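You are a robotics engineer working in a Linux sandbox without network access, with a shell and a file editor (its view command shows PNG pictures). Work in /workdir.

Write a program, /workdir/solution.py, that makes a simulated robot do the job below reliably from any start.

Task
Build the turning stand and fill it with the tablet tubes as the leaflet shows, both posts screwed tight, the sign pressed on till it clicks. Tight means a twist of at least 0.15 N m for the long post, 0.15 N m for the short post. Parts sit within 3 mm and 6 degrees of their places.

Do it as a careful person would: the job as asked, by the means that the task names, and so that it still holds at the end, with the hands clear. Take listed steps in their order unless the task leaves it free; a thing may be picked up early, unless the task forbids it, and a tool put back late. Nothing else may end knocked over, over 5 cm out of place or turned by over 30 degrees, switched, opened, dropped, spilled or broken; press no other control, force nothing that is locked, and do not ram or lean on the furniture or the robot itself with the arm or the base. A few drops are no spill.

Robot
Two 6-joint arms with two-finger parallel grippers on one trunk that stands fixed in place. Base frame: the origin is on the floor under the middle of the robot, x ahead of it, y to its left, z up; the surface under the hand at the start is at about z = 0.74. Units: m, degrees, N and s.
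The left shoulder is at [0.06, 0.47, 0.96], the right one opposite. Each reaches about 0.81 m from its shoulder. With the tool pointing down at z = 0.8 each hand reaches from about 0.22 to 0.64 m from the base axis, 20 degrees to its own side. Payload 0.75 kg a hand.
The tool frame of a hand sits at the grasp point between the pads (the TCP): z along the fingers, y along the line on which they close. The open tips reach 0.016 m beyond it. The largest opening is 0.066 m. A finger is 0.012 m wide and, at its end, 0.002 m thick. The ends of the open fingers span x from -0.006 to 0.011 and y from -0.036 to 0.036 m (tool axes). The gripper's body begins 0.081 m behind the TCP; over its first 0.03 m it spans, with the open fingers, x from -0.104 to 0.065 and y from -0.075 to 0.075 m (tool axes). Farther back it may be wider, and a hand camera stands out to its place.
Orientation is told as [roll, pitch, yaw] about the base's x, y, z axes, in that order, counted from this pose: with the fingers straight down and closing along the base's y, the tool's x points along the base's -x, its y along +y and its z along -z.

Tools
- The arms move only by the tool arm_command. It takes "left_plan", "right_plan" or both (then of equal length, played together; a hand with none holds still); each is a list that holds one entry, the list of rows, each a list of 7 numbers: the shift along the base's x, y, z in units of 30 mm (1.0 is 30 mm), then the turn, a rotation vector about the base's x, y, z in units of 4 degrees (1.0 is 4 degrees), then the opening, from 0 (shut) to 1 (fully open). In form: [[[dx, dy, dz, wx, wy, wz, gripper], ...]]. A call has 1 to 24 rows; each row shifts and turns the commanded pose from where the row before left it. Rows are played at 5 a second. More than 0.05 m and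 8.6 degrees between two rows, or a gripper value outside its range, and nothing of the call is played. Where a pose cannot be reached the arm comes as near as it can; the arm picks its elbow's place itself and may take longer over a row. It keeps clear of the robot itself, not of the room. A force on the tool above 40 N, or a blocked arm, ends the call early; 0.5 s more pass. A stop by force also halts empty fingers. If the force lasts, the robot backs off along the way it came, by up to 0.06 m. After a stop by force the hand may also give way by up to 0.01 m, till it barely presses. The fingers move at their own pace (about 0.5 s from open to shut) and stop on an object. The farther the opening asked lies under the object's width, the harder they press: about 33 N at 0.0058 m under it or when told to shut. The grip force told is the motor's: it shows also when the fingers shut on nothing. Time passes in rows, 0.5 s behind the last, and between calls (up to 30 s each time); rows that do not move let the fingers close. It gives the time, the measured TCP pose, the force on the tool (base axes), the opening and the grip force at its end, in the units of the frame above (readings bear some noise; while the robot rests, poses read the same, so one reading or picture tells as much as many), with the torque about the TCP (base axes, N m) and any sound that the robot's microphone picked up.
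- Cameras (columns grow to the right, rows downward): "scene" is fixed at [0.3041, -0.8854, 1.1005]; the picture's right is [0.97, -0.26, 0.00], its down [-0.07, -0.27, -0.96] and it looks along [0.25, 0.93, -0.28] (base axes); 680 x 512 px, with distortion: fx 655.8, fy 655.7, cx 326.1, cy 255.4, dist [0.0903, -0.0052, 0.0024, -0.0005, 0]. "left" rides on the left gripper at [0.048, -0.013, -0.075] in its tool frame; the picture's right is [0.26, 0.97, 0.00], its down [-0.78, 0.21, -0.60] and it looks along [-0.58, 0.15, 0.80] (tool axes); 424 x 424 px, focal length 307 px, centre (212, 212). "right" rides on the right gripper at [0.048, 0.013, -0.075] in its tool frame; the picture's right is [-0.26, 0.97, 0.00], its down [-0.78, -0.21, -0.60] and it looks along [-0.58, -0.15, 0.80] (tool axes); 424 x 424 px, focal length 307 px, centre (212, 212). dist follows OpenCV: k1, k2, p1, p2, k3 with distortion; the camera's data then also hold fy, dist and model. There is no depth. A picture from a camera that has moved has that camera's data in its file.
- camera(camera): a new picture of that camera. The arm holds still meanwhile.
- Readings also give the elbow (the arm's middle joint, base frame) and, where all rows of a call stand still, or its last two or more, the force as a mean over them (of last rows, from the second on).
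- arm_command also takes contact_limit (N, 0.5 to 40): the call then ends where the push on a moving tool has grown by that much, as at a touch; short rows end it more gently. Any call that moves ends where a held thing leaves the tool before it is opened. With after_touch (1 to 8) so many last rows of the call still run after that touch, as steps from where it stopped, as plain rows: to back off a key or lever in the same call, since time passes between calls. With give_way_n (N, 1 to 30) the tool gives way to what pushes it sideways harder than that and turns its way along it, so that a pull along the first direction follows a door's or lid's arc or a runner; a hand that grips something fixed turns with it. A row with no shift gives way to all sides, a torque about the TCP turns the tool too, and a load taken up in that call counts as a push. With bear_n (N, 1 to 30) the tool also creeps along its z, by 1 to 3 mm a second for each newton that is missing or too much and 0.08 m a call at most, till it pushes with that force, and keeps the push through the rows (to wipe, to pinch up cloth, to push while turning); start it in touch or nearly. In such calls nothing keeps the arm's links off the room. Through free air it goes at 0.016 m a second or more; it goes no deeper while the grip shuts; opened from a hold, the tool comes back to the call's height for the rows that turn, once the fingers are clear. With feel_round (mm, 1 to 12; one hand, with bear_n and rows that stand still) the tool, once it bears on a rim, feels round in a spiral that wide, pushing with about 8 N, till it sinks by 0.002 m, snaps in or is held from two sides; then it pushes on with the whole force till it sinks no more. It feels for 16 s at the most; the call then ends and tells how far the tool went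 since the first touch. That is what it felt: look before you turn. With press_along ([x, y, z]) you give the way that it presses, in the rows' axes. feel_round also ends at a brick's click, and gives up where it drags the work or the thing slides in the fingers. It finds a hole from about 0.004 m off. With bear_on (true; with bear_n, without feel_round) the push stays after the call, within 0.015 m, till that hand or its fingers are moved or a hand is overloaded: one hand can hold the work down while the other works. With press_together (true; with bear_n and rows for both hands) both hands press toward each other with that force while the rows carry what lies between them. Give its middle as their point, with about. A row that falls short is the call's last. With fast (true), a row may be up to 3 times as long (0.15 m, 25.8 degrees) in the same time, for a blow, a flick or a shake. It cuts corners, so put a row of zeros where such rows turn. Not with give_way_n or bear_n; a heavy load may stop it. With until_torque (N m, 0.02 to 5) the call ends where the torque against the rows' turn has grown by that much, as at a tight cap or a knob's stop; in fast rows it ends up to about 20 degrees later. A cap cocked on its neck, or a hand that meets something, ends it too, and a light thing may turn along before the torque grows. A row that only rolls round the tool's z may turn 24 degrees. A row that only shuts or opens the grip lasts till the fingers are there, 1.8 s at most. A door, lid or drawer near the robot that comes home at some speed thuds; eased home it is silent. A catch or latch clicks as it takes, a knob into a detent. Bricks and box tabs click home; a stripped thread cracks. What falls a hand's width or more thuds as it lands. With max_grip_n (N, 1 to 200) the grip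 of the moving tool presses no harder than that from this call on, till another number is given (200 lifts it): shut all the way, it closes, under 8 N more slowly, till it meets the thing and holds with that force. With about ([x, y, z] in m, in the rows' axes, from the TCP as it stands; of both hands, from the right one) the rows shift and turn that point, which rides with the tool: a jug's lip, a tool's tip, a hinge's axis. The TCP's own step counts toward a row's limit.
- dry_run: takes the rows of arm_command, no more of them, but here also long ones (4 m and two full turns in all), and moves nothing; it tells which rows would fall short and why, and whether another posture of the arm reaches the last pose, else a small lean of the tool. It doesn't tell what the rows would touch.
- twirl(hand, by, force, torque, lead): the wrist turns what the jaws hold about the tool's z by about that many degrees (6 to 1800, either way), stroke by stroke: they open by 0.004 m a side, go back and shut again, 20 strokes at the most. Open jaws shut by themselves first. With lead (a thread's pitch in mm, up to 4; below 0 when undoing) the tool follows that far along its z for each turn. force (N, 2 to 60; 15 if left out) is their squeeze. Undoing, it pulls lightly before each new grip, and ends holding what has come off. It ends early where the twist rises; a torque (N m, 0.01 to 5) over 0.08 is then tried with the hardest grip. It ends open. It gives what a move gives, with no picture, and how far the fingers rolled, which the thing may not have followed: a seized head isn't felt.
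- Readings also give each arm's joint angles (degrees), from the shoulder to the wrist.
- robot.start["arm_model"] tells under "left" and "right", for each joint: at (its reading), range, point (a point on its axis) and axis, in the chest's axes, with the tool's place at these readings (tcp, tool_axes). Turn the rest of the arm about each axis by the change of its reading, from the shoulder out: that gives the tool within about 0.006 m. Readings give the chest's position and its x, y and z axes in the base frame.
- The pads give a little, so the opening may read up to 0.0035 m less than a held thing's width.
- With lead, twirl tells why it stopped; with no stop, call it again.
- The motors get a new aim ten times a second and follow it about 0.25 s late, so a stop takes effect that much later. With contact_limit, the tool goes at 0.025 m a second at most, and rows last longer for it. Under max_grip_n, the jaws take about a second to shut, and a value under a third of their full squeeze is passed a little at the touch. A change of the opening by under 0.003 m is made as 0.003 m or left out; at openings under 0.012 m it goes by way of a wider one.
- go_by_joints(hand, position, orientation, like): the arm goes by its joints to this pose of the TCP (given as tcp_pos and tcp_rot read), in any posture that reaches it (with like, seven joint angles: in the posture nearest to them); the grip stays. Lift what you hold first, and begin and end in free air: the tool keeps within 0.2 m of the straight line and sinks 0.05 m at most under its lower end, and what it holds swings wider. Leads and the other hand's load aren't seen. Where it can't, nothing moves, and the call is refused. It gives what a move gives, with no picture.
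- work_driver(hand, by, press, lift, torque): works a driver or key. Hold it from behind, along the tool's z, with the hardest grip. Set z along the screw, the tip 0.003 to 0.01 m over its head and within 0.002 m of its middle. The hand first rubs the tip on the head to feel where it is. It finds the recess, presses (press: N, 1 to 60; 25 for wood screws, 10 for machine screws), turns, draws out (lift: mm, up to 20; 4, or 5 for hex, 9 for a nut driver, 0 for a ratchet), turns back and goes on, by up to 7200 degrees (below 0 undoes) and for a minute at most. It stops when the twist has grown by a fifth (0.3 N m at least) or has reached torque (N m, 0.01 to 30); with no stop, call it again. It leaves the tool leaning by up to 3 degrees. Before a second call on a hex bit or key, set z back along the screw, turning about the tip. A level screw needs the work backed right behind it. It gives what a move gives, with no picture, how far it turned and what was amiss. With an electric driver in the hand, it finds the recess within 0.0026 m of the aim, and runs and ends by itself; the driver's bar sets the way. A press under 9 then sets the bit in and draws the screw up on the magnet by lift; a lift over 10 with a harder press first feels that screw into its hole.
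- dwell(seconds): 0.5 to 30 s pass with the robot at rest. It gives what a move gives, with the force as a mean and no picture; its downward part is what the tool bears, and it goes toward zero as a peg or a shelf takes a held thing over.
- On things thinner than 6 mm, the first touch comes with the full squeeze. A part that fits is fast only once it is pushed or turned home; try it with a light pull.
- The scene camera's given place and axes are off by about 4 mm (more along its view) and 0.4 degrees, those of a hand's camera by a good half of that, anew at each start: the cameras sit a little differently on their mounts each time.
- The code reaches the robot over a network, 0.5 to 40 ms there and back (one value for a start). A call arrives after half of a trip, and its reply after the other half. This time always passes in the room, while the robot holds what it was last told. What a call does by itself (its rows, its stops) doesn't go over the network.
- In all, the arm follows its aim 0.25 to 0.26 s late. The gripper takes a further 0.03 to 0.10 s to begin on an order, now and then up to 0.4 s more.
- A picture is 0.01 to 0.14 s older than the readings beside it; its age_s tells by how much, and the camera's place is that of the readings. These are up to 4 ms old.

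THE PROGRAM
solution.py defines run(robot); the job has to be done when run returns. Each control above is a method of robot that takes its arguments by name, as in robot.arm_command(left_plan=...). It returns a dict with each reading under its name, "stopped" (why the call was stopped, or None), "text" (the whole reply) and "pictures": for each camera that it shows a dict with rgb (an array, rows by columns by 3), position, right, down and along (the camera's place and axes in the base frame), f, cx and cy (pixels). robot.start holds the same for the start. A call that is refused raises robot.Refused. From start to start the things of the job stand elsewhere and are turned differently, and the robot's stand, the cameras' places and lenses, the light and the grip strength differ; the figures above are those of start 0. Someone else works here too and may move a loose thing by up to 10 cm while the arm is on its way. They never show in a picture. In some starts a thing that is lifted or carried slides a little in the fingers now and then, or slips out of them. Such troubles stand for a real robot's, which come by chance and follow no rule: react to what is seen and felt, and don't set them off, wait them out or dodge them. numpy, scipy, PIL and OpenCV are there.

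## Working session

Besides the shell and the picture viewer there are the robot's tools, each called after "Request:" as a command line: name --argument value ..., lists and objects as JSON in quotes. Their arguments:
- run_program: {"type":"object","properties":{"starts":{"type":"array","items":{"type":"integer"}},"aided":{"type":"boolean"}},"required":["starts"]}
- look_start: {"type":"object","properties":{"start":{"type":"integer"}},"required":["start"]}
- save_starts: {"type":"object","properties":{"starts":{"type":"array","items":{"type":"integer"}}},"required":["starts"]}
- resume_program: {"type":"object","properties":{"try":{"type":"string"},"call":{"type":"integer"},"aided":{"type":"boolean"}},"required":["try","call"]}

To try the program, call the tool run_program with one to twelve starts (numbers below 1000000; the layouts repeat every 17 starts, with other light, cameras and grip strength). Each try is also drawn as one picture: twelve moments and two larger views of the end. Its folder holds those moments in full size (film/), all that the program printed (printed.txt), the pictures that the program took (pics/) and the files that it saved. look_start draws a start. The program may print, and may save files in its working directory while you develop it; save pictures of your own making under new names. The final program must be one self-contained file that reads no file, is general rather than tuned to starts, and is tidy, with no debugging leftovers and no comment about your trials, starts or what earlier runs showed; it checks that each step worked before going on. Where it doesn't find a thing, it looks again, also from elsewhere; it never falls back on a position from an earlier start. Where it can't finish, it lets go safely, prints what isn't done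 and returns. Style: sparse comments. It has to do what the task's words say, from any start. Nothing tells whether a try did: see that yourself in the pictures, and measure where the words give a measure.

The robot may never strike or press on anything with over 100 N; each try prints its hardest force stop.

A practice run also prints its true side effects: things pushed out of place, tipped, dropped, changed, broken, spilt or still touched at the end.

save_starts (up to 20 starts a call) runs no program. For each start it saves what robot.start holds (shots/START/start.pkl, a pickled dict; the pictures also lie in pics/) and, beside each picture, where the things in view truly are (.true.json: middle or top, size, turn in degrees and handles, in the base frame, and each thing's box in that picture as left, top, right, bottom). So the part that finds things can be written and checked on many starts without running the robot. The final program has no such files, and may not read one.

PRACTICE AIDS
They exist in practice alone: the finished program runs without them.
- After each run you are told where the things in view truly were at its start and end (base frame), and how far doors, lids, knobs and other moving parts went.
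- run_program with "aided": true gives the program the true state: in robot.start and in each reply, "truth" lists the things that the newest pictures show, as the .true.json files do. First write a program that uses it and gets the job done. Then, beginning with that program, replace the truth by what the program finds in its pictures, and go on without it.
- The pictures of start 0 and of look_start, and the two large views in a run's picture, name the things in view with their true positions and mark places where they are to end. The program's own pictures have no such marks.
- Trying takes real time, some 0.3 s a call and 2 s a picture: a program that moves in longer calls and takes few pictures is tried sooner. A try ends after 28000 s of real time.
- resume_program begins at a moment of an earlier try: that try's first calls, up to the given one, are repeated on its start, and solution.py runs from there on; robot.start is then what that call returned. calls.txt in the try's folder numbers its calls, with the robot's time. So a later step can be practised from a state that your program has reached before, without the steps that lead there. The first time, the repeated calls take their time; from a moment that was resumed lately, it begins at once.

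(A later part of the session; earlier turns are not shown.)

```bash
cd /workdir; cat src/e_find.py src/f_plan.py
```

```text
# ---------------------------------------------------------------- finding parts

CELL, VOXEL = 3 * MM, 8 * MM
GRID = np.moveaxis(np.mgrid[0.2:0.85:CELL, -0.72:0.72:CELL, TABLE:1], 0, -1)[:, :, 0]
SPACE = np.moveaxis(np.mgrid[0.2:0.88:VOXEL, -0.76:0.76:VOXEL, TABLE + 0.012:TABLE + 0.28:VOXEL], 0, -1)


def votes(views, masks, P):
    """For each point, in how many pictures it falls on the mask, and how many show it at all."""
    both = sum(sample(np.dstack([mask, view.open]), view.project(P)) for view, mask in zip(views, masks))
    return both[..., 0], both[..., 1]


def standing_poses(thing, views):
    """Poses on the table at which most pictures show the thing's colour on its top but not around it."""
    hits, seen = votes(views, [view.shows(thing.colour) for view in views], GRID + thing.length * UP)
    reach = int((thing.radius + 15 * MM) / CELL)
    outside = CELL * np.hypot(*np.mgrid[-reach:reach + 1, -reach:reach + 1]) - thing.radius
    top, around = outside < 0, (outside > CELL) & (outside < 15 * MM)
    score = cv2.filter2D(hits / (seen + 0.5), -1, top / top.sum() - 0.8 * around / around.sum())
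    peaks = (score == ndimage.maximum_filter(score, reach)) & (score > 0.22)
    return [pose(at) for at in GRID[peaks][np.argsort(-score[peaks])[:8]]]


def silhouette_evidence(view, thing, centres, axes):
    """How well the picture's edges follow the thing's body, for many centres and directions of its axis."""
    side = unit(np.cross(axes, centres - view.eye))
    back = np.cross(axes, side) * np.sign((axes * (centres - view.eye)).sum(1, keepdims=True))
    r, h = thing.radius, thing.length / 2
    half = [(t * h, r, 0, 1, 0, 0) for t in np.linspace(-0.85, 0.85, 1 + int(2 * h / r))]
    half += [(h, r * np.sin(a), r * np.cos(a), 0, np.cos(a), -np.sin(a)) for a in np.linspace(-1, 1, 4)]
    P, along = (part @ np.stack([axes, side, back], 1) for part in np.hsplit(np.vstack([half, np.negative(half)]), 2))
    uv = view.project(centres[:, None] + P)
    tangents = unit(view.project(centres[:, None] + P + 1e-4 * along) - uv)
    return -(sample(view.smeared(1.5) * view.open[..., None], uv) * doubled(tangents)).sum(2).mean(1)


def fallen_poses(thing, views, others, clutter):
    """For each lump of the thing's colour that nothing else accounts for, the pose that suits it best."""
    masks = [view.foreign(others) if thing.kind == "bearing" else view.shows(thing.colour) for view in views]
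    hits, seen = votes(views, masks, SPACE)
    coloured = (hits > 1.5) & (hits > 0.6 * seen) & (SPACE[..., 0] > clutter.front - 0.04)
    coloured[coloured] = np.min([o.distance(SPACE[coloured]) for o in (*others, clutter)], 0) > 8 * MM
    lumps, count = ndimage.label(coloured)
    sizes = ndimage.sum(coloured, lumps, 1 + np.arange(count)) * VOXEL ** 3 / (np.pi * thing.radius ** 2 * thing.length)
    rng = np.random.default_rng(len(views))
    for lump in 1 + np.argsort(abs(np.log(sizes / 2)))[:5]:
        centres, axes = rng.choice(SPACE[lumps == lump], 3000), rng.normal(size=(3000, 3))
        near = sorted(views, key=lambda view: -view.sees(centres[:60], others).mean() / norm(view.eye - centres[0]))[:5]
        for scatter in (1, 1, 0.7, 0.5, 0.3, 0.2):
            centres = centres + scatter * 4 * MM * rng.normal(size=centres.shape)
            axes = unit(axes + scatter * 0.12 * rng.normal(size=axes.shape))
            core = centres[:, None] + axes[:, None] * thing.length * np.linspace(-0.4, 0.4, 4)[:, None]
            score = sum(silhouette_evidence(view, thing, centres, axes) for view in near)
            score += 0.5 * votes(near, [masks[views.index(view)] for view in near], core)[0].mean(1)
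            best = np.argsort(-score)[:60].repeat(25)
            centres, axes = centres[best], axes[best]
        yield pose(centres[0], swing(UP, axes[0])) @ pose(-thing.length / 2 * UP)


def edge_evidence(probe, T, views):
    outlines = [(view, *view.outline(probe, T)) for view in views]
    return sum((sample(view.smeared(3), uv) * doubled(n)).sum() for view, _, uv, n in outlines)


def right_way_round(probe, views, others):
    """The probe's pose, end for end if its pale band or its stud is at the other end."""
    def paleness(T):
        strengths = []
        for view in views:
            arc = [probe.radius * toward(heading(local(T, view.eye)) + a) for a in np.linspace(-0.8, 0.8, 7)]
            P = apply(T, np.array(arc)[:, None] + (PALE[probe.kind] + MM * np.linspace(-4, 4, 17))[:, None] * UP)
            if view.sees(P[3], others).all() and abs(unit(P[3, 8] - view.eye) @ T[:3, 2]) < 0.9:
                strengths.append(abs(np.median(sample(view.chroma - view.arm.cast, view.project(P))[..., 0], 0)).min())
        return -np.mean(strengths or [0.35])

    ends = probe.frame, probe.frame @ pose((probe.length + probe.shape[0, 3]) * UP, ry(np.pi))
    if probe.kind == "bearing":
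        return max(ends, key=lambda T: T[2, 2] - T[0, 2])
    return max(ends, key=paleness if probe.kind in PALE else lambda T: edge_evidence(probe, T, views))


def examine(probe, views, others, fallen=False):
    """Fits the probe to the pictures. Returns how well it matches."""
    top = probe.middle + 0.7 * probe.radius * circle(8) + (probe.radius if probe.lying else probe.length / 2) * UP
    views = sorted((v for v in views if v.sees(top, others).mean() > 0.6), key=lambda v: norm(v.eye - probe.at))[:5]
    if probe.kind == "turntable":
        turns = [probe.frame @ pose(R=rz(a * DEG)) for a in range(0, 72, 8)]
        probe.offset = max(turns, key=lambda T: edge_evidence(probe, T, views))
    for scale in (1, 0.4):
        if fallen:
            probe.offset = right_way_round(probe, views, others)
        cov = probe.doubt(scale * spread(4, 4 * fallen, 6 * fallen, 6))
        fits = list(filter(None, (view.fit(probe, probe.frame, cov, others) for view in views)))
        if not fits:
            return 0
        info, pull = (sum(getattr(f, name) * f.match ** 2 for f in fits) for name in ("info", "pull"))
        probe.offset = probe.offset @ nudge(cov @ np.linalg.solve(np.eye(6) + info @ cov, pull))
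    return sum(f.match for f in fits) / (len(fits) + 0.3 + fallen)


def find_standing(world, views):
    """Looks on the table for the missing things and enters those that it finds."""
    for kind, colour in dict.fromkeys((t.kind, t.colour) for t in world.missing()):
        alike = [t for t in world.missing() if (t.kind, t.colour) == (kind, colour)]
        probes = [Thing(kind, colour, T) for T in standing_poses(alike[0], views)]
        tried = [(examine(probe, views, world.others()), probe) for probe in probes if is_vacant(probe, world.others())]
        for match, probe in sorted(tried, key=lambda found: -found[0]):
            if alike and match > 0.45 and is_vacant(probe, world.others()):
                world.put(alike.pop(), None, probe.frame, spread(3, 0, 0, 3))


def find_fallen(world, views, clutter, thing):
    """Looks for a thing that has dropped into its seat, or has come to rest in any other way."""
    for seat in thing.seats:
        if seat.parent.known:
            probe = Thing(thing.kind, thing.colour, seat.above(seat.proud))
            if is_vacant(probe, world.others(seat.parent)) and examine(probe, views, world.others()) > 0.5:
                return world.put(thing, seat.parent, seat.holding(probe), spread(0.8, 0.3, 0.8, 4))
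    for T in fallen_poses(thing, views, world.others(), clutter) if thing.radius < 0.03 else []:
        probe = Thing(thing.kind, thing.colour, T)
        if examine(probe, views, world.others(), True) > 0.45 and is_vacant(probe, world.others()):
            flat = probe.resting(probe.middle, probe.angle, probe.lying)
            if norm((flat - probe.frame)[:3, 2]) < 5 * DEG and norm(flat[:3, 3] - probe.at) < 5 * MM:
                return world.put(thing, None, flat, spread(3, 0, 0, 3))
            return world.put(thing, None, probe.frame, spread(3, 3, 4, 4))
    return None


def is_vacant(probe, others):
    return all(other.distance(probe.middle[None])[0] > min(probe.radius, probe.length / 2) / 2 for other in others)


class Clutter:
    """Whatever else stands on the table: the space through which no picture shows the table's wood."""

    def __init__(self, views, things):
        wood = votes(views, [view.table() for view in views], SPACE)[0]
        foreign = votes(views, [view.foreign(things) for view in views], SPACE)[0]
        self.front = min(thing.at[0] - thing.radius for thing in things)
        solid = (foreign > 1.5) & (wood < 0.25 * foreign) & (SPACE[..., 0] > self.front + 0.03)
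        grounded = np.logical_and.accumulate(ndimage.maximum_filter1d(solid, 2, 2), 2)
        free = np.pad(~ndimage.binary_opening(grounded, np.ones((2, 2, 1))), ((0, 1), (0, 0), (0, 0)))
        self.gaps = VOXEL * (ndimage.distance_transform_edt(free) - 0.5)

    def distance(self, P):
        index = (P - SPACE[0, 0, 0]) / VOXEL
        inside = np.clip(index, 0, np.subtract(SPACE.shape[:3], 1))
        return ndimage.map_coordinates(self.gaps, inside.T, order=1) + VOXEL * norm(index - inside, axis=1)


# ---------------------------------------------------------------- planning

# Angles between the fingers and a thing's axis. For fitting it, the camera has to see it from the side.
FITTING_TILTS = np.array([0, 10, -10, 18, 26, 35]) * DEG
ALL_TILTS = np.r_[FITTING_TILTS, np.array([-18, -26, -35, 45, -45, 53, 60, 70]) * DEG]
RIGHTING_TILTS = np.array([45, 55, 65, -40, -47, -55]) * DEG
CROSS_TILTS = np.r_[RIGHTING_TILTS, np.array([78, 90, 105, 120, 135, -70, -90, -110, -125]) * DEG]
# Balls round the gripper's rail, motor, wrist and cameras, in mm: x, y, z, radius.
HAND_BALLS = MM * np.array([(x, y, -95, 19) for x in (-12, 12) for y in range(-63, 64, 18)]
                           + [(-12, 0, -122, 27), (12, 0, -122, 27), (0, 0, -150, 39), (0, 0, -175, 39),
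                              (54, -14, -83, 22), (38, -7, -98, 19), (-88, 0, -111, 34), (-62, 0, -111, 34)])
Stance = collections.namedtuple("Stance", "cost arm hold")


def finger_balls():
    sections = np.transpose(FINGER[::-1])
    for z in np.arange(16, -80, -7) * MM:
        x0, x1, thick = (np.interp(z, sections[0], values) for values in sections[1:])
        for x, side in itertools.product(np.linspace(x0 + thick / 2, x1 - thick / 2, 3), (1, -1)):
            yield x, side * thick / 2, z, thick / 2


FINGER_BALLS = np.array(list(finger_balls()))


def hand_balls(arm, width):
    return np.vstack([FINGER_BALLS + np.sign(FINGER_BALLS) * [0, width / 2, 0, 0], HAND_BALLS * [1, arm.sign, 1, 1]])


def grasp(thing, tilt):
    """The tool's pose in the thing's frame. A hand that has to stretch far uses its fingertips."""
    pad = max(thing.pad, 12 * MM * (tilt > 57 * DEG))
    hold = pose(R=ry(np.pi - tilt)) @ pose([-3 * MM * np.sin(tilt), 0, -pad])
    z, x0, x1, _ = FINGER[0]
    return shifted(hold, (thing.tips - apply(hold, np.array([[x0, 0, z], [x1, 0, z]]))[:, 2].min()) * UP)


def fits_hand(arm, thing, hold):
    balls = hand_balls(arm, thing.gape)
    return (thing.distance(apply(thing.frame @ hold, balls[:, :3])) > balls[:, 3]).all()


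def strain(path):
    """Grows as joints come near their limits or the wrist turns far aside."""
    path = np.array(path)
    spare = np.minimum(path - JOINT_LOW, JOINT_HIGH - path).min(0)
    return np.exp(-spare / (10 * DEG)).sum() + 0.25 * abs(path[0, 3]) + 0.1 * abs(path[0, 5])


def off_line(P, a, b):
    """Distance on the table from P to the line between a and b."""
    P, a, b = (np.asarray(v)[..., :2] for v in (P, a, b))
    along = np.clip(((P - a) * (b - a)).sum(-1) / (((b - a) ** 2).sum(-1) + 1e-12), 0, 1)
    return norm(a + along[..., None] * (b - a) - P, axis=-1)


class Planner:
    def __init__(self, world, clutter):
        self.world, self.clutter = world, clutter

    def gaps(self, arm, path, width, obstacles, load=None):
        """For each posture, the least distance from the arm and its load to anything else."""
        balls = hand_balls(arm, width)
        if load:
            skin = np.vstack([r * circle(8 + int(r / (4 * MM))) + [x, y, z] for x, y, r, z0, z1, _ in load.shape
                              for z in np.linspace(z0, z1, 2 + int((z1 - z0) / 0.02))])
            balls = np.vstack([balls, np.c_[apply(load.offset, skin), 0 * skin[:, 0]]])
        radii, P, base = np.r_[balls[:, 3], [45 * MM] * 8], [], arm.base()
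        for q in path:
            T, joints, _ = arm.links(q + arm.errors[6:12])
            P.append(apply(base, np.vstack([apply(T, balls[:, :3]), np.linspace(joints[2], joints[3], 8)])))
        P = np.vstack(P)
        gap = np.minimum(self.clutter.distance(P), P[:, 2] - TABLE + 4 * MM)
        for thing in obstacles:
            off = P - apply(thing.frame, thing.height / 2 * UP)
            near = np.einsum("ij,ij->i", off, off) < (np.hypot(thing.radius, thing.height / 2) + 0.075) ** 2
            if near.any():
                gap[near] = np.minimum(gap[near], thing.distance(P[near]))
        return (gap.reshape(len(path), -1) - radii).min(1)

    def stance(self, arm, thing, T, hold, sweep, obstacles=None):
        """The best turn of a hold about the axis of the thing at T. sweep gives the tool's poses that must be free."""
        if norm(T[:3, 3] - arm.shoulder) > 0.85:
            return None
        obstacles = self.world.others(thing) if obstacles is None else obstacles
        options, best = [], None
        for angle in np.arange(0, 360, 12) * DEG:
            turned = pose(R=rz(angle)) @ hold
            tools = sweep(T @ turned)
            if all(norm(tool[:3, 3] - HAND * tool[:3, 2] - arm.shoulder) < 0.62 for tool in tools):
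                path = [arm.solve(tool) for tool in tools]
                if all(q is not None for q in path) and np.ptp(path, axis=0).max() < 100 * DEG:
                    options.append((strain(path) + 1.5 * (1 + tools[0][2, 2]) + 5 * abs(tools[0][2, 1]), turned, path))
        for cost, turned, path in sorted(options, key=lambda option: option[0]):
            if best and cost > best.cost:
                break
            gap = self.gaps(arm, path, thing.gape, obstacles).min()
            cost += 3 * np.exp(-gap / (5 * MM))
            if gap > 2 * MM and (not best or cost < best.cost):
                best = Stance(cost, arm, turned)
        return best

    def stances(self, thing, T, ways, rise, obstacles=None):
        """For each of the ways (an arm and a tilt) that works, the best stance from which to come down on the thing at T."""
        found = {(arm, tilt): self.stance(arm, thing, T, grasp(thing, tilt), rising(rise), obstacles)
                 for arm, tilt in ways if fits_hand(arm, thing, grasp(thing, tilt))}
        return {way: stance for way, stance in found.items() if stance}

    def route(self, arm, goal, load):
        """Joint waypoints to the goal that keep clear of everything, or None."""
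        obstacles, width = self.world.others(load), max(arm.width, arm.opening)
        ends = [arm.q, goal]
        end_gaps = self.gaps(arm, ends, width, obstacles, load)
        end_places = np.array([arm.told(q)[:3, 3] for q in ends])
        detours = np.array([(side, -up - back, 1.2 * back, 0, up - 0.2 * back, 0)
                            for side in (0, 10, -10) for up in (0, 7, 15, 25, 38) for back in (0, 20, 45)]) * DEG
        nodes = [np.clip(q + d, np.minimum(JOINT_LOW, q), np.maximum(JOINT_HIGH - 4 * DEG, q)) for q in ends for d in detours]

        @functools.cache
        def spare(i, j):
            path = np.linspace(nodes[i], nodes[j], 3 + int(effort(nodes[i] - nodes[j]) / 0.025))
            places = np.array([arm.told(q)[:3, 3] for q in path])
            wanted = (end_gaps - 3 * MM + 0.15 * norm(places[:, None] - end_places, axis=2)).min(1)
            return (self.gaps(arm, path, width, obstacles, load) - np.minimum(wanted, 25 * MM)).min()

        last = len(detours)
        routes = [list(dict.fromkeys([0, i, last + j, last])) for i in range(last) for j in range(last)]
        routes.sort(key=lambda r: sum(0.15 + effort(nodes[i] - nodes[j]) for i, j in zip(r, r[1:])))
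        for allowed in (0, -5 * MM):
            for route in routes:
                if all(spare(*leg) > allowed for leg in [route[:2], route[-2:], *zip(route, route[1:])]):
                    return [nodes[i] for i in route[1:]]
        return None

    def stretch(self, arm, P, site):
        """How far the arm has to reach to places P; out of its reach where a stand at the site is in between."""
        return norm((P - arm.shoulder)[..., :2], axis=-1) + (off_line(site, arm.shoulder, P) < 0.115)

    def in_the_way(self, thing, foot, site):
        blocks = off_line(thing.at, foot.at, site) < foot.radius + thing.radius + 8 * MM
        if thing.name in ("brass bearing", "orange turntable"):
            return blocks
        return blocks | (np.min([self.stretch(arm, thing.at, site) for arm in self.world.arms], 0) > 0.78)

    def free_table(self, radius, step):
        P = np.array([(x, y, TABLE) for x in np.arange(self.clutter.front + radius, 0.68, step) for y in np.arange(-0.5, 0.5, step)])
        return P[self.clutter.distance(P + 12 * MM * UP) > radius + 0.06]

    def sites(self, foot):
        """Places for the stand, best first: one hand has to reach straight down on its top, the other at a slant."""
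        P = self.free_table(foot.radius - 0.01, 0.01)
        left, right = (norm((P - arm.shoulder)[:, :2], axis=1) for arm in self.world.arms)
        cost = 2 * norm(P - foot.at, axis=1) + 25 * np.maximum(left - 0.6, 0) + 25 * np.maximum(right - 0.63, 0)
        for thing in self.world.others(foot):
            cost += self.in_the_way(thing, foot, P) + np.exp(-(norm(P - thing.at, axis=1) - thing.radius) ** 2 / 0.01) / 3
        fit = np.minimum(left, right) < 0.51
        return P[fit][np.argsort(cost[fit])]

    def spots(self, thing, arms, track, lying):
        """Free places off the foot's track to which one of the arms can bring the thing, and from which it can go
        straight to the stand, best first."""
        radius, site = max(thing.radius, lying * (thing.height - thing.length / 2)), track[1]
        P = self.free_table(radius + 0.01, 0.02)
        room = np.min([other.distance(P + 5 * MM * UP) for other in self.world.others(thing)], 0) - radius
        fitters = [arm for arm in self.world.arms if norm((site - arm.shoulder)[:2]) < (0.69 if thing.kind == "tube" else 0.63)]
        to, fro = (np.min([self.stretch(arm, P, site) for arm in group], 0) for group in (arms, fitters or arms))
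        fit = (room > 0.025) & (np.maximum(to, fro) < 0.73) & (off_line(P, *track) > radius + 0.1)
        fit &= norm(P - thing.at, axis=1) > 0.05
        excess = [0.16 + radius - norm(P - site, axis=1), self.clutter.front + 0.09 - P[:, 0], to - 0.68, 3 * (fro - 0.62)]
        cost = norm((P - thing.at)[:, :2], axis=1) + 0.5 * np.exp(-room / 0.03) + 3 * np.maximum(excess, 0).sum(0)
        return P[fit][np.argsort(cost[fit])]


def effort(change):
    return norm(change * [0.55, 0.55, 0.4, 0.22, 0.22, 0.11])


def rising(height):
    return lambda tool: [shifted(tool, h * UP) for h in np.linspace(0, height, 3)]
```

```bash
cd /workdir; cat src/g_hands.py
```

```text
# ---------------------------------------------------------------- looking, taking and putting

PARK = np.array([0, -25, 110, 0, 85, 0]) * DEG
# Lookouts of the left hand, mirrored for the right: its x and y, the x and y that it looks at, its roll.
LOOKOUTS = [(0.30, 0.12, 0.42, -0.03, 15), (0.44, 0.14, 0.56, 0.00, -70), (0.52, 0.17, 0.54, 0.10, -145),
            (0.57, 0.30, 0.58, 0.26, -120), (0.56, 0.48, 0.56, 0.42, -80), (0.30, 0.44, 0.42, 0.46, 0),
            (0.42, 0.34, 0.56, 0.46, 60), (0.44, 0.26, 0.40, 0.28, 130), (0.32, 0.30, 0.48, 0.20, 0)]


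class Setback(Exception):
    """Something did not work this time."""


class Seat(collections.namedtuple("Seat", "parent offset depth pilot proud", defaults=(0, 0, 0))):
    """Where a thing belongs, on a part or on the table. Coming down, it passes a loose pilot, enters the close fit
    at depth above its place, and rests at proud."""

    @property
    def frame(self):
        return self.offset if self.parent is None else self.parent.frame @ self.offset

    def above(self, height):
        return shifted(self.frame, height * (UP if self.parent is None else self.frame[:3, 2]))

    def holding(self, thing):
        """The offset of the thing once it has settled here."""
        return self.offset @ pose(self.proud * UP, rz(heading((inv(self.frame) @ thing.frame)[:3, 0])))

    def rise(self, thing):
        return max(self.depth + self.pilot + 18 * MM, thing.headroom)


def looking_at(arm, at, target, roll):
    T = pose(at, rz(heading(at - arm.shoulder)) @ ry(np.pi) @ rz(roll))
    for _ in range(4):
        eye = T @ arm.lens()
        T = pose(at, swing(eye[:3, 2], target - eye[:3, 3]) @ T[:3, :3])
    return arm.solve(T)


def circling(arm, target):
    """Postures from which the camera sees a place from several sides."""
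    out = (target - arm.shoulder) * [1, 1, 0]
    places = [arm.shoulder * [1, 1, 0] + np.clip(norm(out) - back, 0.25, 0.55) * toward(heading(out) + side) + ((TABLE + target[2]) / 2 + up) * UP
              for back, side, up in ((0.08, 0, 0.24), (0.02, 0.22, 0.26), (0.02, -0.22, 0.26), (0.16, -0.25, 0.24), (0.16, 0.25, 0.24), (0.05, 0, 0.33))]
    return [q for q in (looking_at(arm, at, target, 0) for at in places) if q is not None]


def lookouts(arm, height):
    found = (looking_at(arm, np.array([x, y * arm.sign, TABLE + height]), np.array([tx, ty * arm.sign, TABLE]), roll * DEG * arm.sign)
             for x, y, tx, ty, roll in LOOKOUTS)
    return [q for q in found if q is not None]


class Hands:
    def __init__(self, robot, things):
        self.robot = robot
        self.arms = [Arm(robot, side) for side in ("left", "right")]
        self.world = Tracker(self.arms, things)
        self.planner = None
        self.busy = None

    def picture(self, arm):
        return View(arm, self.robot.camera(camera=arm.side)["pictures"][arm.side]["rgb"])

    def look(self, arm, *needed):
        view = self.picture(arm)
        for thing in set(self.world.observe(view)) & set(needed):
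            thing.missed += 1
            raise Setback(f"the {thing.name} is not where it was")
        return view

    def look_at_load(self, arm):
        self.world.loosen(self.load_of(arm), SHAKE)
        self.look(arm)

    def survey(self):
        views = []
        for arm in self.arms:
            views.append(self.picture(arm))
            arm.renew_aim()
            arm.travel(PARK)
        for height in (0.31, 0.27, 0.34):
            for arm in self.arms:
                for q in lookouts(arm, height):
                    arm.travel(q)
                    views.append(self.picture(arm))
                arm.travel(PARK)
                arm.cast = colour_cast(view for view in views if view.arm is arm)
            if not self.world.others():
                self.world.calibrate(views)
            find_standing(self.world, views)
            for view in views:
                self.world.observe(view)
            for view in views:
                view.place()
            if not self.world.missing():
                break
        if not self.world.others():
            raise Setback("no part is to be seen")
        self.planner = Planner(self.world, Clutter(views, self.world.others()))

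    def load_of(self, arm):
        return next((t for t in self.world.others() if t.parent is arm), None)

    def check(self, arm, moved=True):
        load = self.load_of(arm)
        if load and arm.width < load.girth - 7 * MM:
            self.world.lose(load)
            raise Setback(f"the {load.name} slipped out")
        if not moved:
            raise Setback(f"the {arm.side} arm was stopped: {arm.reply['stopped'] or 'out of reach'}")

    def go(self, arm, q):
        if self.busy not in (None, arm):
            self.go(self.busy, PARK)
        self.busy = arm
        route = self.planner.route(arm, q, self.load_of(arm))
        if route is None:
            raise Setback(f"the {arm.side} arm has no free way")
        if not arm.aim_known:
            arm.renew_aim()
        for waypoint in route:
            self.check(arm, arm.travel(waypoint))

    def line(self, arm, T, step=8 * MM, **options):
        self.check(arm, arm.line(T, step, **options))

    def farthest(self, arm, T, way):
        """The farthest pose along the way from T that the arm can take freely."""
        path = list(itertools.takewhile(lambda q: q is not None, (arm.solve(shifted(T, s * way)) for s in np.linspace(0, 1, 9))))
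        if not path:
            return T
        load = self.load_of(arm)
        gaps = np.array([self.planner.gaps(arm, path, max(arm.width, arm.opening), self.world.others(load), carried)
                         for carried in {None, load}])
        free = np.logical_and.accumulate((gaps > np.minimum(gaps[:, :1] - 3 * MM, 12 * MM)).all(0)).sum()
        return shifted(T, (free - 1) / 8 * way)

    def come_over(self, arm, T):
        """Goes to where the camera has T before it."""
        q = arm.solve(self.farthest(arm, T, -0.06 * T[:3, 2]))
        if q is None:
            raise Setback(f"the {arm.side} arm does not reach")
        self.go(arm, q)

    def align(self, arm, target, tolerance, needed, load=None):
        """Looks and corrects until the tool, or the bottom of its load, is where the target pose has it."""
        def error():
            point = load.offset[:3, 3] if load else np.zeros(3)
            return norm((apply(arm.frame, point) - apply(target(), point)) * [1, 1, 0.4])

        for _ in range(4):
            self.look(arm, *needed)
            if error() < 1.3 * tolerance:
                return
            for _ in range(6):
                self.check(arm, arm.through([target()]))
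                if error() < tolerance:
                    break
                tolerance *= 1.04
        if error() > 2 * tolerance:
            raise Setback(f"the {arm.side} hand does not settle")

    def reach_round(self, thing, arm, hold):
        """Brings the open fingers round the thing."""
        arm.opening = thing.gape
        above = thing.headroom * UP
        self.come_over(arm, shifted(thing.frame @ hold, above))
        for lift in (above, 0):
            self.look(arm, thing)
            for moved in self.world.lose_the_missed():
                raise Setback(f"the {moved.name} is not where it was")
            self.line(arm, shifted(thing.frame @ hold, lift))
        self.align(arm, lambda: thing.frame @ hold, 0.9 * MM, [thing])

    def take(self, thing, arm, hold):
        self.reach_round(thing, arm, hold)
        arm.grip(0)
        if not -5 * MM < arm.width - thing.girth < 3 * MM:
            arm.grip(thing.gape)
            raise Setback(f"the fingers missed the {thing.name}")
        offset = inv(arm.frame) @ thing.frame
        pinch = apply(offset, hold[2, 3] * UP)
        squared = pose(pinch * [1, 0, 1], swing(offset[:3, 2], offset[:3, 2] * [1, 0, 1])) @ pose(-pinch)
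        self.world.put(thing, arm, squared @ offset, PINCH)

    def let_go(self, arm, seat):
        thing = self.load_of(arm)
        arm.relax()
        arm.grip(thing.gape)
        if seat.parent is None:
            self.world.put(thing, None, thing.resting(thing.middle, thing.angle, thing.lying), spread(2.5, 0, 0, 3))
        else:
            play = 0.8 if thing.kind == "tube" else 0.3
            self.world.put(thing, seat.parent, seat.holding(thing), spread(play, 0.3, play, 4))
        self.withdraw(arm, thing.headroom)
        self.confirm(arm, thing)

    def withdraw(self, arm, rise):
        self.line(arm, self.farthest(arm, arm.frame, rise * UP))
        self.line(arm, self.farthest(arm, arm.frame, -0.06 * arm.frame[:3, 2]), 15 * MM)
        self.look(arm)

    def confirm(self, arm, thing):
        """Makes sure that the thing is seen where it is believed to be."""
        for q in circling(arm, thing.at):
            if not thing.confirmed:
                self.look_from(arm, q)
        if not thing.confirmed:
            self.world.lose(thing)
            raise Setback(f"the {thing.name} is not where it was put")

    def carry(self, thing, stance, seat):
        arm = stance.arm
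        self.take(thing, arm, stance.hold)
        self.line(arm, self.farthest(arm, arm.frame, 0.11 * UP), 12 * MM)
        self.look_at_load(arm)
        self.put(arm, seat)

    def put(self, arm, seat):
        thing = self.load_of(arm)
        stance = self.planner.stance(arm, thing, seat.frame, inv(thing.offset), rising(seat.rise(thing)))
        if not stance:
            raise Setback(f"the {thing.name} cannot be put in place as it is held")
        spin = stance.hold @ thing.offset

        def over(height):
            return seat.above(height) @ spin @ inv(thing.offset)

        self.come_over(arm, over(seat.depth + seat.pilot + 18 * MM))
        self.look_at_load(arm)
        if seat.parent is None:
            self.line(arm, over(5 * MM))
            self.look(arm)
            self.line(arm, over(-2 * MM), 3 * MM, learn=False)
        elif not any(self.insert(arm, thing, seat, over, feel) for feel in (False, True, True)):
            raise Setback(f"the {thing.name} does not go in")
        self.let_go(arm, seat)

    def insert(self, arm, thing, seat, over, feel):
        """Lowers the thing into its seat. Where it lands on the rim instead, it is lifted off again."""
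        def height():
            return local(seat.frame, thing.at)[2]

        gates = [(seat.depth + seat.pilot, 1.3 * MM)] * (seat.pilot > 0) + [(seat.depth, (0.75 if thing.kind == "tube" else 0.55) * MM)]
        for gate, tolerance in gates:
            self.line(arm, over(gate + 4 * MM))
            self.align(arm, functools.partial(over, gate + 4 * MM), tolerance, [seat.parent, thing], thing)
        rim = seat.depth - 3 * MM
        for stop in [*np.arange(seat.depth - 9 * MM, seat.proud + 3 * MM, -14 * MM), seat.proud - 2 * MM]:
            self.line(arm, over(stop), 4 * MM, learn=False)
            if feel and height() > rim:
                arm.feel_in()
                self.check(arm)
            if height() > min(stop + 7 * MM, rim):
                break
        self.world.jolt(seat.parent)
        self.look_at_load(arm)
        if height() < max(seat.proud + 3 * MM, seat.depth - 8 * MM):
            return True
        self.line(arm, shifted(arm.frame, (seat.depth + seat.pilot + 18 * MM - height()) * UP), learn=False)
        if not arm.aim_known:
            arm.renew_aim()
        self.world.jolt(seat.parent)
        self.look_at_load(arm)
        return False

    def set_down(self, arm, seats):
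        thing = self.load_of(arm)
        for seat in seats:
            if self.planner.stance(arm, thing, seat.frame, inv(thing.offset), rising(seat.rise(thing))):
                return self.put(arm, seat)
        raise Setback(f"there is no place to set the {thing.name} down")

    def look_from(self, arm, q):
        """A list with the view from that posture, or an empty one where the arm cannot get there."""
        load = self.load_of(arm)
        if self.planner.gaps(arm, [q], FULL_OPENING, self.world.others(load), load)[0] < 0.025 or not self.planner.route(arm, q, load):
            return []
        self.go(arm, q)
        if not load and arm.opening < FULL_OPENING:
            arm.grip(FULL_OPENING)
        return [self.look(arm)]

    def search(self):
        """Looks for what is missing: first round where it was, then over the whole table."""
        last = self.world.missing()[0].last_seen * [1, 1, 0] + TABLE * UP
        arms = sorted(self.arms, key=lambda arm: (bool(self.load_of(arm)), norm(last - arm.shoulder)))
        views = []
        for arm, q in [(arms[0], q) for q in circling(arms[0], last)] + [(arm, q) for arm in arms for q in lookouts(arm, 0.31)]:
            views += self.look_from(arm, q)
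            if len(views) >= 3:
                self.world.lose_the_missed()
                find_standing(self.world, views)
                for thing in self.world.missing():
                    find_fallen(self.world, views, self.planner.clutter, thing)
                if not self.world.missing():
                    return
        raise Setback(f"the {self.world.missing()[0].name} is nowhere to be seen")
```

```bash
cd /workdir; cat src/h_job.py
```

```text
# ---------------------------------------------------------------- the job

PITCH = 1.25 * MM / (360 * DEG)
THREAD, FREE_RUN = 1440 * DEG, 1400 * DEG
Step = collections.namedtuple("Step", "name done do")
Plan = collections.namedtuple("Plan", "cost key stance seat")


class Job(Hands):
    def __init__(self, robot):
        self.foot, bearing, sign = Thing("foot", "black"), Thing("bearing", "brass"), Thing("sign", "red")
        lower, upper = Thing("turntable", "orange"), Thing("turntable", "blue")
        long, short = Thing("long post", "white"), Thing("short post", "white")
        self.tubes = {deck: [Thing("tube", deck.colour) for _ in CUPS] for deck in (lower, upper)}
        super().__init__(robot, [self.foot, lower, upper, *self.tubes[lower], *self.tubes[upper], sign, long, short, bearing])
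        self.site = None
        self.tried = collections.Counter()
        self.steps = [
            Step("bring the foot within reach", self.foot_in_place, self.place_foot),
            self.mounting(bearing, self.foot, 18, depth=47, pilot=12),
            self.mounting(lower, self.foot, 28, depth=37, pilot=12),
            self.mounting(long, self.foot, 66, depth=11, proud=5),
            Step("screw the long post tight", lambda: long.fast, lambda: self.screw(long, 66 * MM)),
            *self.filling(lower),
            self.mounting(upper, long, 90, depth=37, pilot=12),
            self.mounting(short, long, 128, depth=11, proud=5),
            Step("screw the short post tight", lambda: short.fast, lambda: self.screw(short, 128 * MM)),
            *self.filling(upper),
            self.mounting(sign, short, 75, depth=14, proud=1),
            Step("press the sign till it clicks", lambda: sign.fast, lambda: self.press(sign)),
        ]

    def mounting(self, thing, parent, height, **fit):
        thing.seats = [Seat(parent, pose(height * MM * UP), **{name: size * MM for name, size in fit.items()})]
        return Step(f"put the {thing.name} on", lambda: thing.parent is parent, lambda: self.mount(thing))

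    def filling(self, deck):
        for tube in self.tubes[deck]:
            tube.seats = [Seat(deck, pose(cup + 3 * MM * UP), 18 * MM) for cup in CUPS]
        return [Step(f"put {deck.colour} tube {n} in", lambda n=n: len(self.loaded(deck)) >= n, lambda: self.fill(deck))
                for n in range(1, len(CUPS) + 1)]

    def loaded(self, deck):
        return [tube for tube in self.tubes[deck] if tube.parent is deck]

    def takes(self, thing, tilts):
        return self.planner.stances(thing, thing.frame, itertools.product(self.arms, tilts), thing.headroom)

    def plans(self, thing, takes, seats):
        """Ways to carry the thing to one of the first seats that work. A way costs more each time that it is tried."""
        plans = []
        for seat in seats:
            for way, put in self.planner.stances(thing, seat.frame, takes, seat.rise(thing)).items():
                key = (thing, seat.parent, *way)
                cost = takes[way].cost + put.cost + 0.3 * (put.arm is not self.busy) + self.tried[key]
                plans.append(Plan(cost, key, takes[way], seat))
            if len(plans) > 8 and seat.parent is None:
                break
        return plans

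    def carry_out(self, plans):
        if plans:
            _, key, stance, seat = min(plans, key=lambda plan: plan.cost)
            self.tried[key] += 1
            self.carry(key[0], stance, seat)
        return bool(plans)

    def table_seats(self, thing, arms, lying=False):
        """Free places on the table; a lying thing is to point at the nearer arm, which can then right it."""
        foot = self.foot.at if self.foot.known else self.foot.last_seen
        spots = self.planner.spots(thing, arms, (foot, foot if self.site is None else self.site), lying) if arms else []
        return [Seat(None, thing.resting(spot, lying * heading(self.nearest_arm(spot).shoulder - spot), lying)) for spot in spots[:100]]

    def shift(self, things):
        """Stands one of the things where it is out of the way and easy to take; failing that, makes room for it."""
        loose = [t for t in self.world.others(self.foot, *things) if t.parent is None and norm(t.middle - things[0].middle) < 0.2]
        for thing in things + sorted(loose, key=lambda t: t.distance(things[0].middle[None])[0]):
            for tilts, lying in [(RIGHTING_TILTS, False), (CROSS_TILTS, True)] if thing.lying else [(ALL_TILTS, False)]:
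                takes = self.takes(thing, tilts)
                seats = [seat for seat in self.table_seats(thing, {arm for arm, _ in takes}, lying)
                         if thing in things or norm(seat.frame[:3, 3] - things[0].middle) > 0.2]
                if self.carry_out(self.plans(thing, takes, seats)):
                    return
        raise Setback(f"the {things[0].name} cannot be taken")

    def nearest_arm(self, place):
        return min(self.arms, key=lambda arm: norm(arm.shoulder - place))

    def foot_in_place(self):
        return any(t.parent is self.foot for t in self.world.things) or (
            self.foot.fast and self.foot.known and norm(self.foot.at - self.site) < 0.02)

    def place_foot(self):
        foot, planner = self.foot, self.planner

        def drag(site, obstacles):
            def sweep(tool):
                there = shifted(tool, site - foot.at)
                return rising(foot.headroom)(tool) + [between(tool, there, s) for s in (0.25, 0.5, 0.75)] + rising(foot.headroom)(there)

            found = (planner.stance(arm, foot, foot.frame, grasp(foot, tilt), sweep, obstacles)
                     for arm in self.arms for tilt in ALL_TILTS if fits_hand(arm, foot, grasp(foot, tilt)))
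            return min(filter(None, found), key=lambda stance: stance.cost, default=None)

        for site in planner.sites(foot)[:60]:
            blockers = [t for t in self.world.others(foot) if planner.in_the_way(t, foot, site)]
            stance = drag(site, self.world.others(foot, *blockers))
            if stance:
                break
        else:
            raise Setback("there is no room for the stand")
        self.site = site
        if blockers:
            return self.shift(blockers)
        if norm(site - foot.at) > 0.01:
            self.take(foot, stance.arm, stance.hold)
            stance.arm.drag((site - foot.at) * [1, 1, 0])
            self.let_go(stance.arm, Seat(None, foot.frame))
        self.site = foot.at
        foot.fast = norm((foot.at - self.nearest_arm(foot.at).shoulder)[:2]) < 0.522

    def mount(self, thing):
        if not self.carry_out(self.plans(thing, self.takes(thing, FITTING_TILTS), thing.seats)):
            self.shift([thing])

    def fill(self, deck):
        cups = [cup for cup in self.tubes[deck][0].seats if all(norm(t.at - cup.frame[:3, 3]) > 0.02 for t in self.world.others())]
        takes = {tube: self.takes(tube, FITTING_TILTS) for tube in self.tubes[deck] if tube.parent is None}
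        loose = sorted(takes, key=lambda tube: -len(takes[tube]))
        loaders = [arm for arm in self.arms if any(a is arm for a, _ in takes[loose[0]])]
        if not (any(self.carry_out(self.plans(tube, takes[tube], cups)) for tube in loose)
                or any(self.spin(deck, cups, arm) for arm in loaders)):
            self.shift(loose)

    def spin(self, deck, cups, loader):
        """Turns the turntable by one of its tubes so that an empty cup comes round to the arm that loads it."""
        facing = heading(loader.shoulder - deck.at)
        needed = min((wrap(facing - heading(cup.frame[:3, 3] - deck.at)) for cup in cups), key=abs)
        obstacles, options = self.world.others(deck, *self.loaded(deck)), []

        def arc(tool, angle, rows):
            return [deck.frame @ pose(R=rz(a)) @ inv(deck.frame) @ tool for a in np.linspace(0, angle, rows)]

        for arm, tube, tilt, most in itertools.product(self.arms, self.loaded(deck), (18, 27, 36, 45), (90, 75, 60, 45, 30)):
            angle = np.clip(needed, -most * DEG, most * DEG)
            hold = pose(R=rz(heading(local(tube.frame, deck.at)))) @ grasp(tube, tilt * DEG)
            tools = arc(tube.frame @ hold, angle, 5)
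            path = [arm.solve(shifted(tool, lift * UP)) for tool in tools for lift in (0, tube.headroom)]
            if abs(angle) > 20 * DEG and all(q is not None for q in path):
                gap = self.planner.gaps(arm, path, tube.gape, obstacles).min()
                if gap > 3 * MM:
                    cost = strain(path) + 3 * np.exp(-gap / (5 * MM)) + 0.5 * (arm is not loader) - 2 * abs(angle)
                    options.append((cost, arm, tube, hold, angle))
        if not options:
            return False
        _, arm, tube, hold, angle = min(options, key=lambda option: option[0])
        self.reach_round(tube, arm, hold)
        arm.grip(tube.girth + 1 * MM)
        before = heading(apply(arm.frame, inv(hold)[:3, 3]) - deck.at)
        arm.through(arc(tube.frame @ hold, angle, 3 + int(abs(angle) / (4 * DEG))), learn=False)
        deck.offset = deck.offset @ pose(R=rz(heading(apply(arm.frame, inv(hold)[:3, 3]) - deck.at) - before))
        arm.grip(tube.gape)
        self.world.jolt(tube)
        self.withdraw(arm, tube.headroom)
        return True

    def screw(self, post, home):
        """Turns the post down in strokes till it is tight at the height of home."""
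        arm = self.nearest_arm(post.at)

        def hold(roll):
            ahead = pose(R=rz(heading(-local(post.frame, arm.shoulder)))) @ grasp(post, 0)
            q = arm.solve(post.frame @ ahead, RESERVE)
            self.check(arm, q is not None)
            return ahead @ pose(R=rz(roll - q[5]))

        self.reach_round(post, arm, hold(0))
        frictions = []
        while not post.fast and len(frictions) < 9:
            if not arm.aim_known:
                arm.renew_aim()
            self.check(arm, arm.roll(-STROKE, 18 * DEG))
            frictions.append(-arm.twist)
            self.align(arm, lambda: post.frame @ hold(-STROKE), 0.5 * MM, [post])
            arm.grip(0)
            before = arm.q[5]
            if post.turned < FREE_RUN:
                arm.roll(min(arm.aim[5] + FREE_RUN - post.turned, STROKE), 13.5 * DEG, until_torque=0.18)
            tight = arm.tighten(np.median(frictions))
            post.turned += arm.q[5] - before
            post.offset[2, 3] = home + PITCH * max(THREAD - post.turned, 0)
            arm.grip(post.gape)
            self.world.jolt(post)
            post.fast = tight and post.turned > FREE_RUN - 90 * DEG
        self.look(arm)
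        self.withdraw(arm, post.headroom)
        if not post.fast:
            raise Setback(f"the {post.name} does not get tight")

    def press(self, sign):
        def clicked():
            return any("snap" in arm.heard for arm in self.arms)

        if not clicked():
            takes = self.takes(sign, ALL_TILTS)
            if not takes:
                raise Setback("the sign is out of reach")
            _, arm, hold = min(takes.values(), key=lambda stance: stance.cost + 5 * abs(stance.hold[2, 0]))
            self.reach_round(sign, arm, hold)
            arm.grip(0)
            arm.press_down(clicked)
            arm.grip(sign.gape)
            self.world.jolt(sign.parent)
            self.withdraw(arm, sign.headroom)
        if not clicked():
            raise Setback("the sign did not click")
        sign.fast = True

    def get_clear(self):
        """Frees the hand from wherever a setback has left it."""
        arm = self.busy or self.arms[0]
        if self.load_of(arm) is self.foot:
            return self.let_go(arm, Seat(None, self.foot.frame))
        if not self.load_of(arm) and arm.opening < arm.width:
            arm.grip(arm.width + 11 * MM)
        arm.line(self.farthest(arm, arm.frame, 0.08 * UP), 10 * MM, learn=False)
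        self.check(arm)
        self.look(arm)

    def empty_hands(self):
        for arm in filter(self.load_of, self.arms):
            thing = self.load_of(arm)
            self.set_down(arm, self.table_seats(thing, [arm]) + self.table_seats(thing, [arm], thing.lying))

    def advance(self, upset):
        """Does the one thing that is next."""
        if upset:
            self.get_clear()
        if self.world.lose_the_missed():
            self.search()
        self.empty_hands()
        fallen = [t for t in self.world.others() if t.lying]
        if fallen and self.site is not None:
            self.shift(fallen)
        else:
            self.undone()[0].do()

    def undone(self):
        return [step for step in self.steps if not step.done()]

    def work(self):
        self.survey()
        rounds, setbacks, upset = collections.Counter(), collections.Counter(), False
        while self.undone():
            step = self.undone()[0]
            rounds[step] += 1
            if rounds[step] > 20 or setbacks[step] > 6:
                return
            try:
                self.advance(upset)
                upset = False
            except (Setback, self.robot.Refused) as setback:
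                print("Setback:", setback)
                setbacks[step] += 1
                upset = True

    def finish(self):
        if self.busy:
            if self.undone():
                self.get_clear()
                self.empty_hands()
            self.go(self.busy, PARK)


def run(robot):
    job = Job(robot)
    for stage in (job.work, job.finish):
        try:
            stage()
        except (Setback, robot.Refused) as setback:
            print("Setback:", setback)
    undone = [step.name for step in job.undone()]
    print("Not done: " + "; ".join(undone) if undone else "The stand is built and filled.")
```

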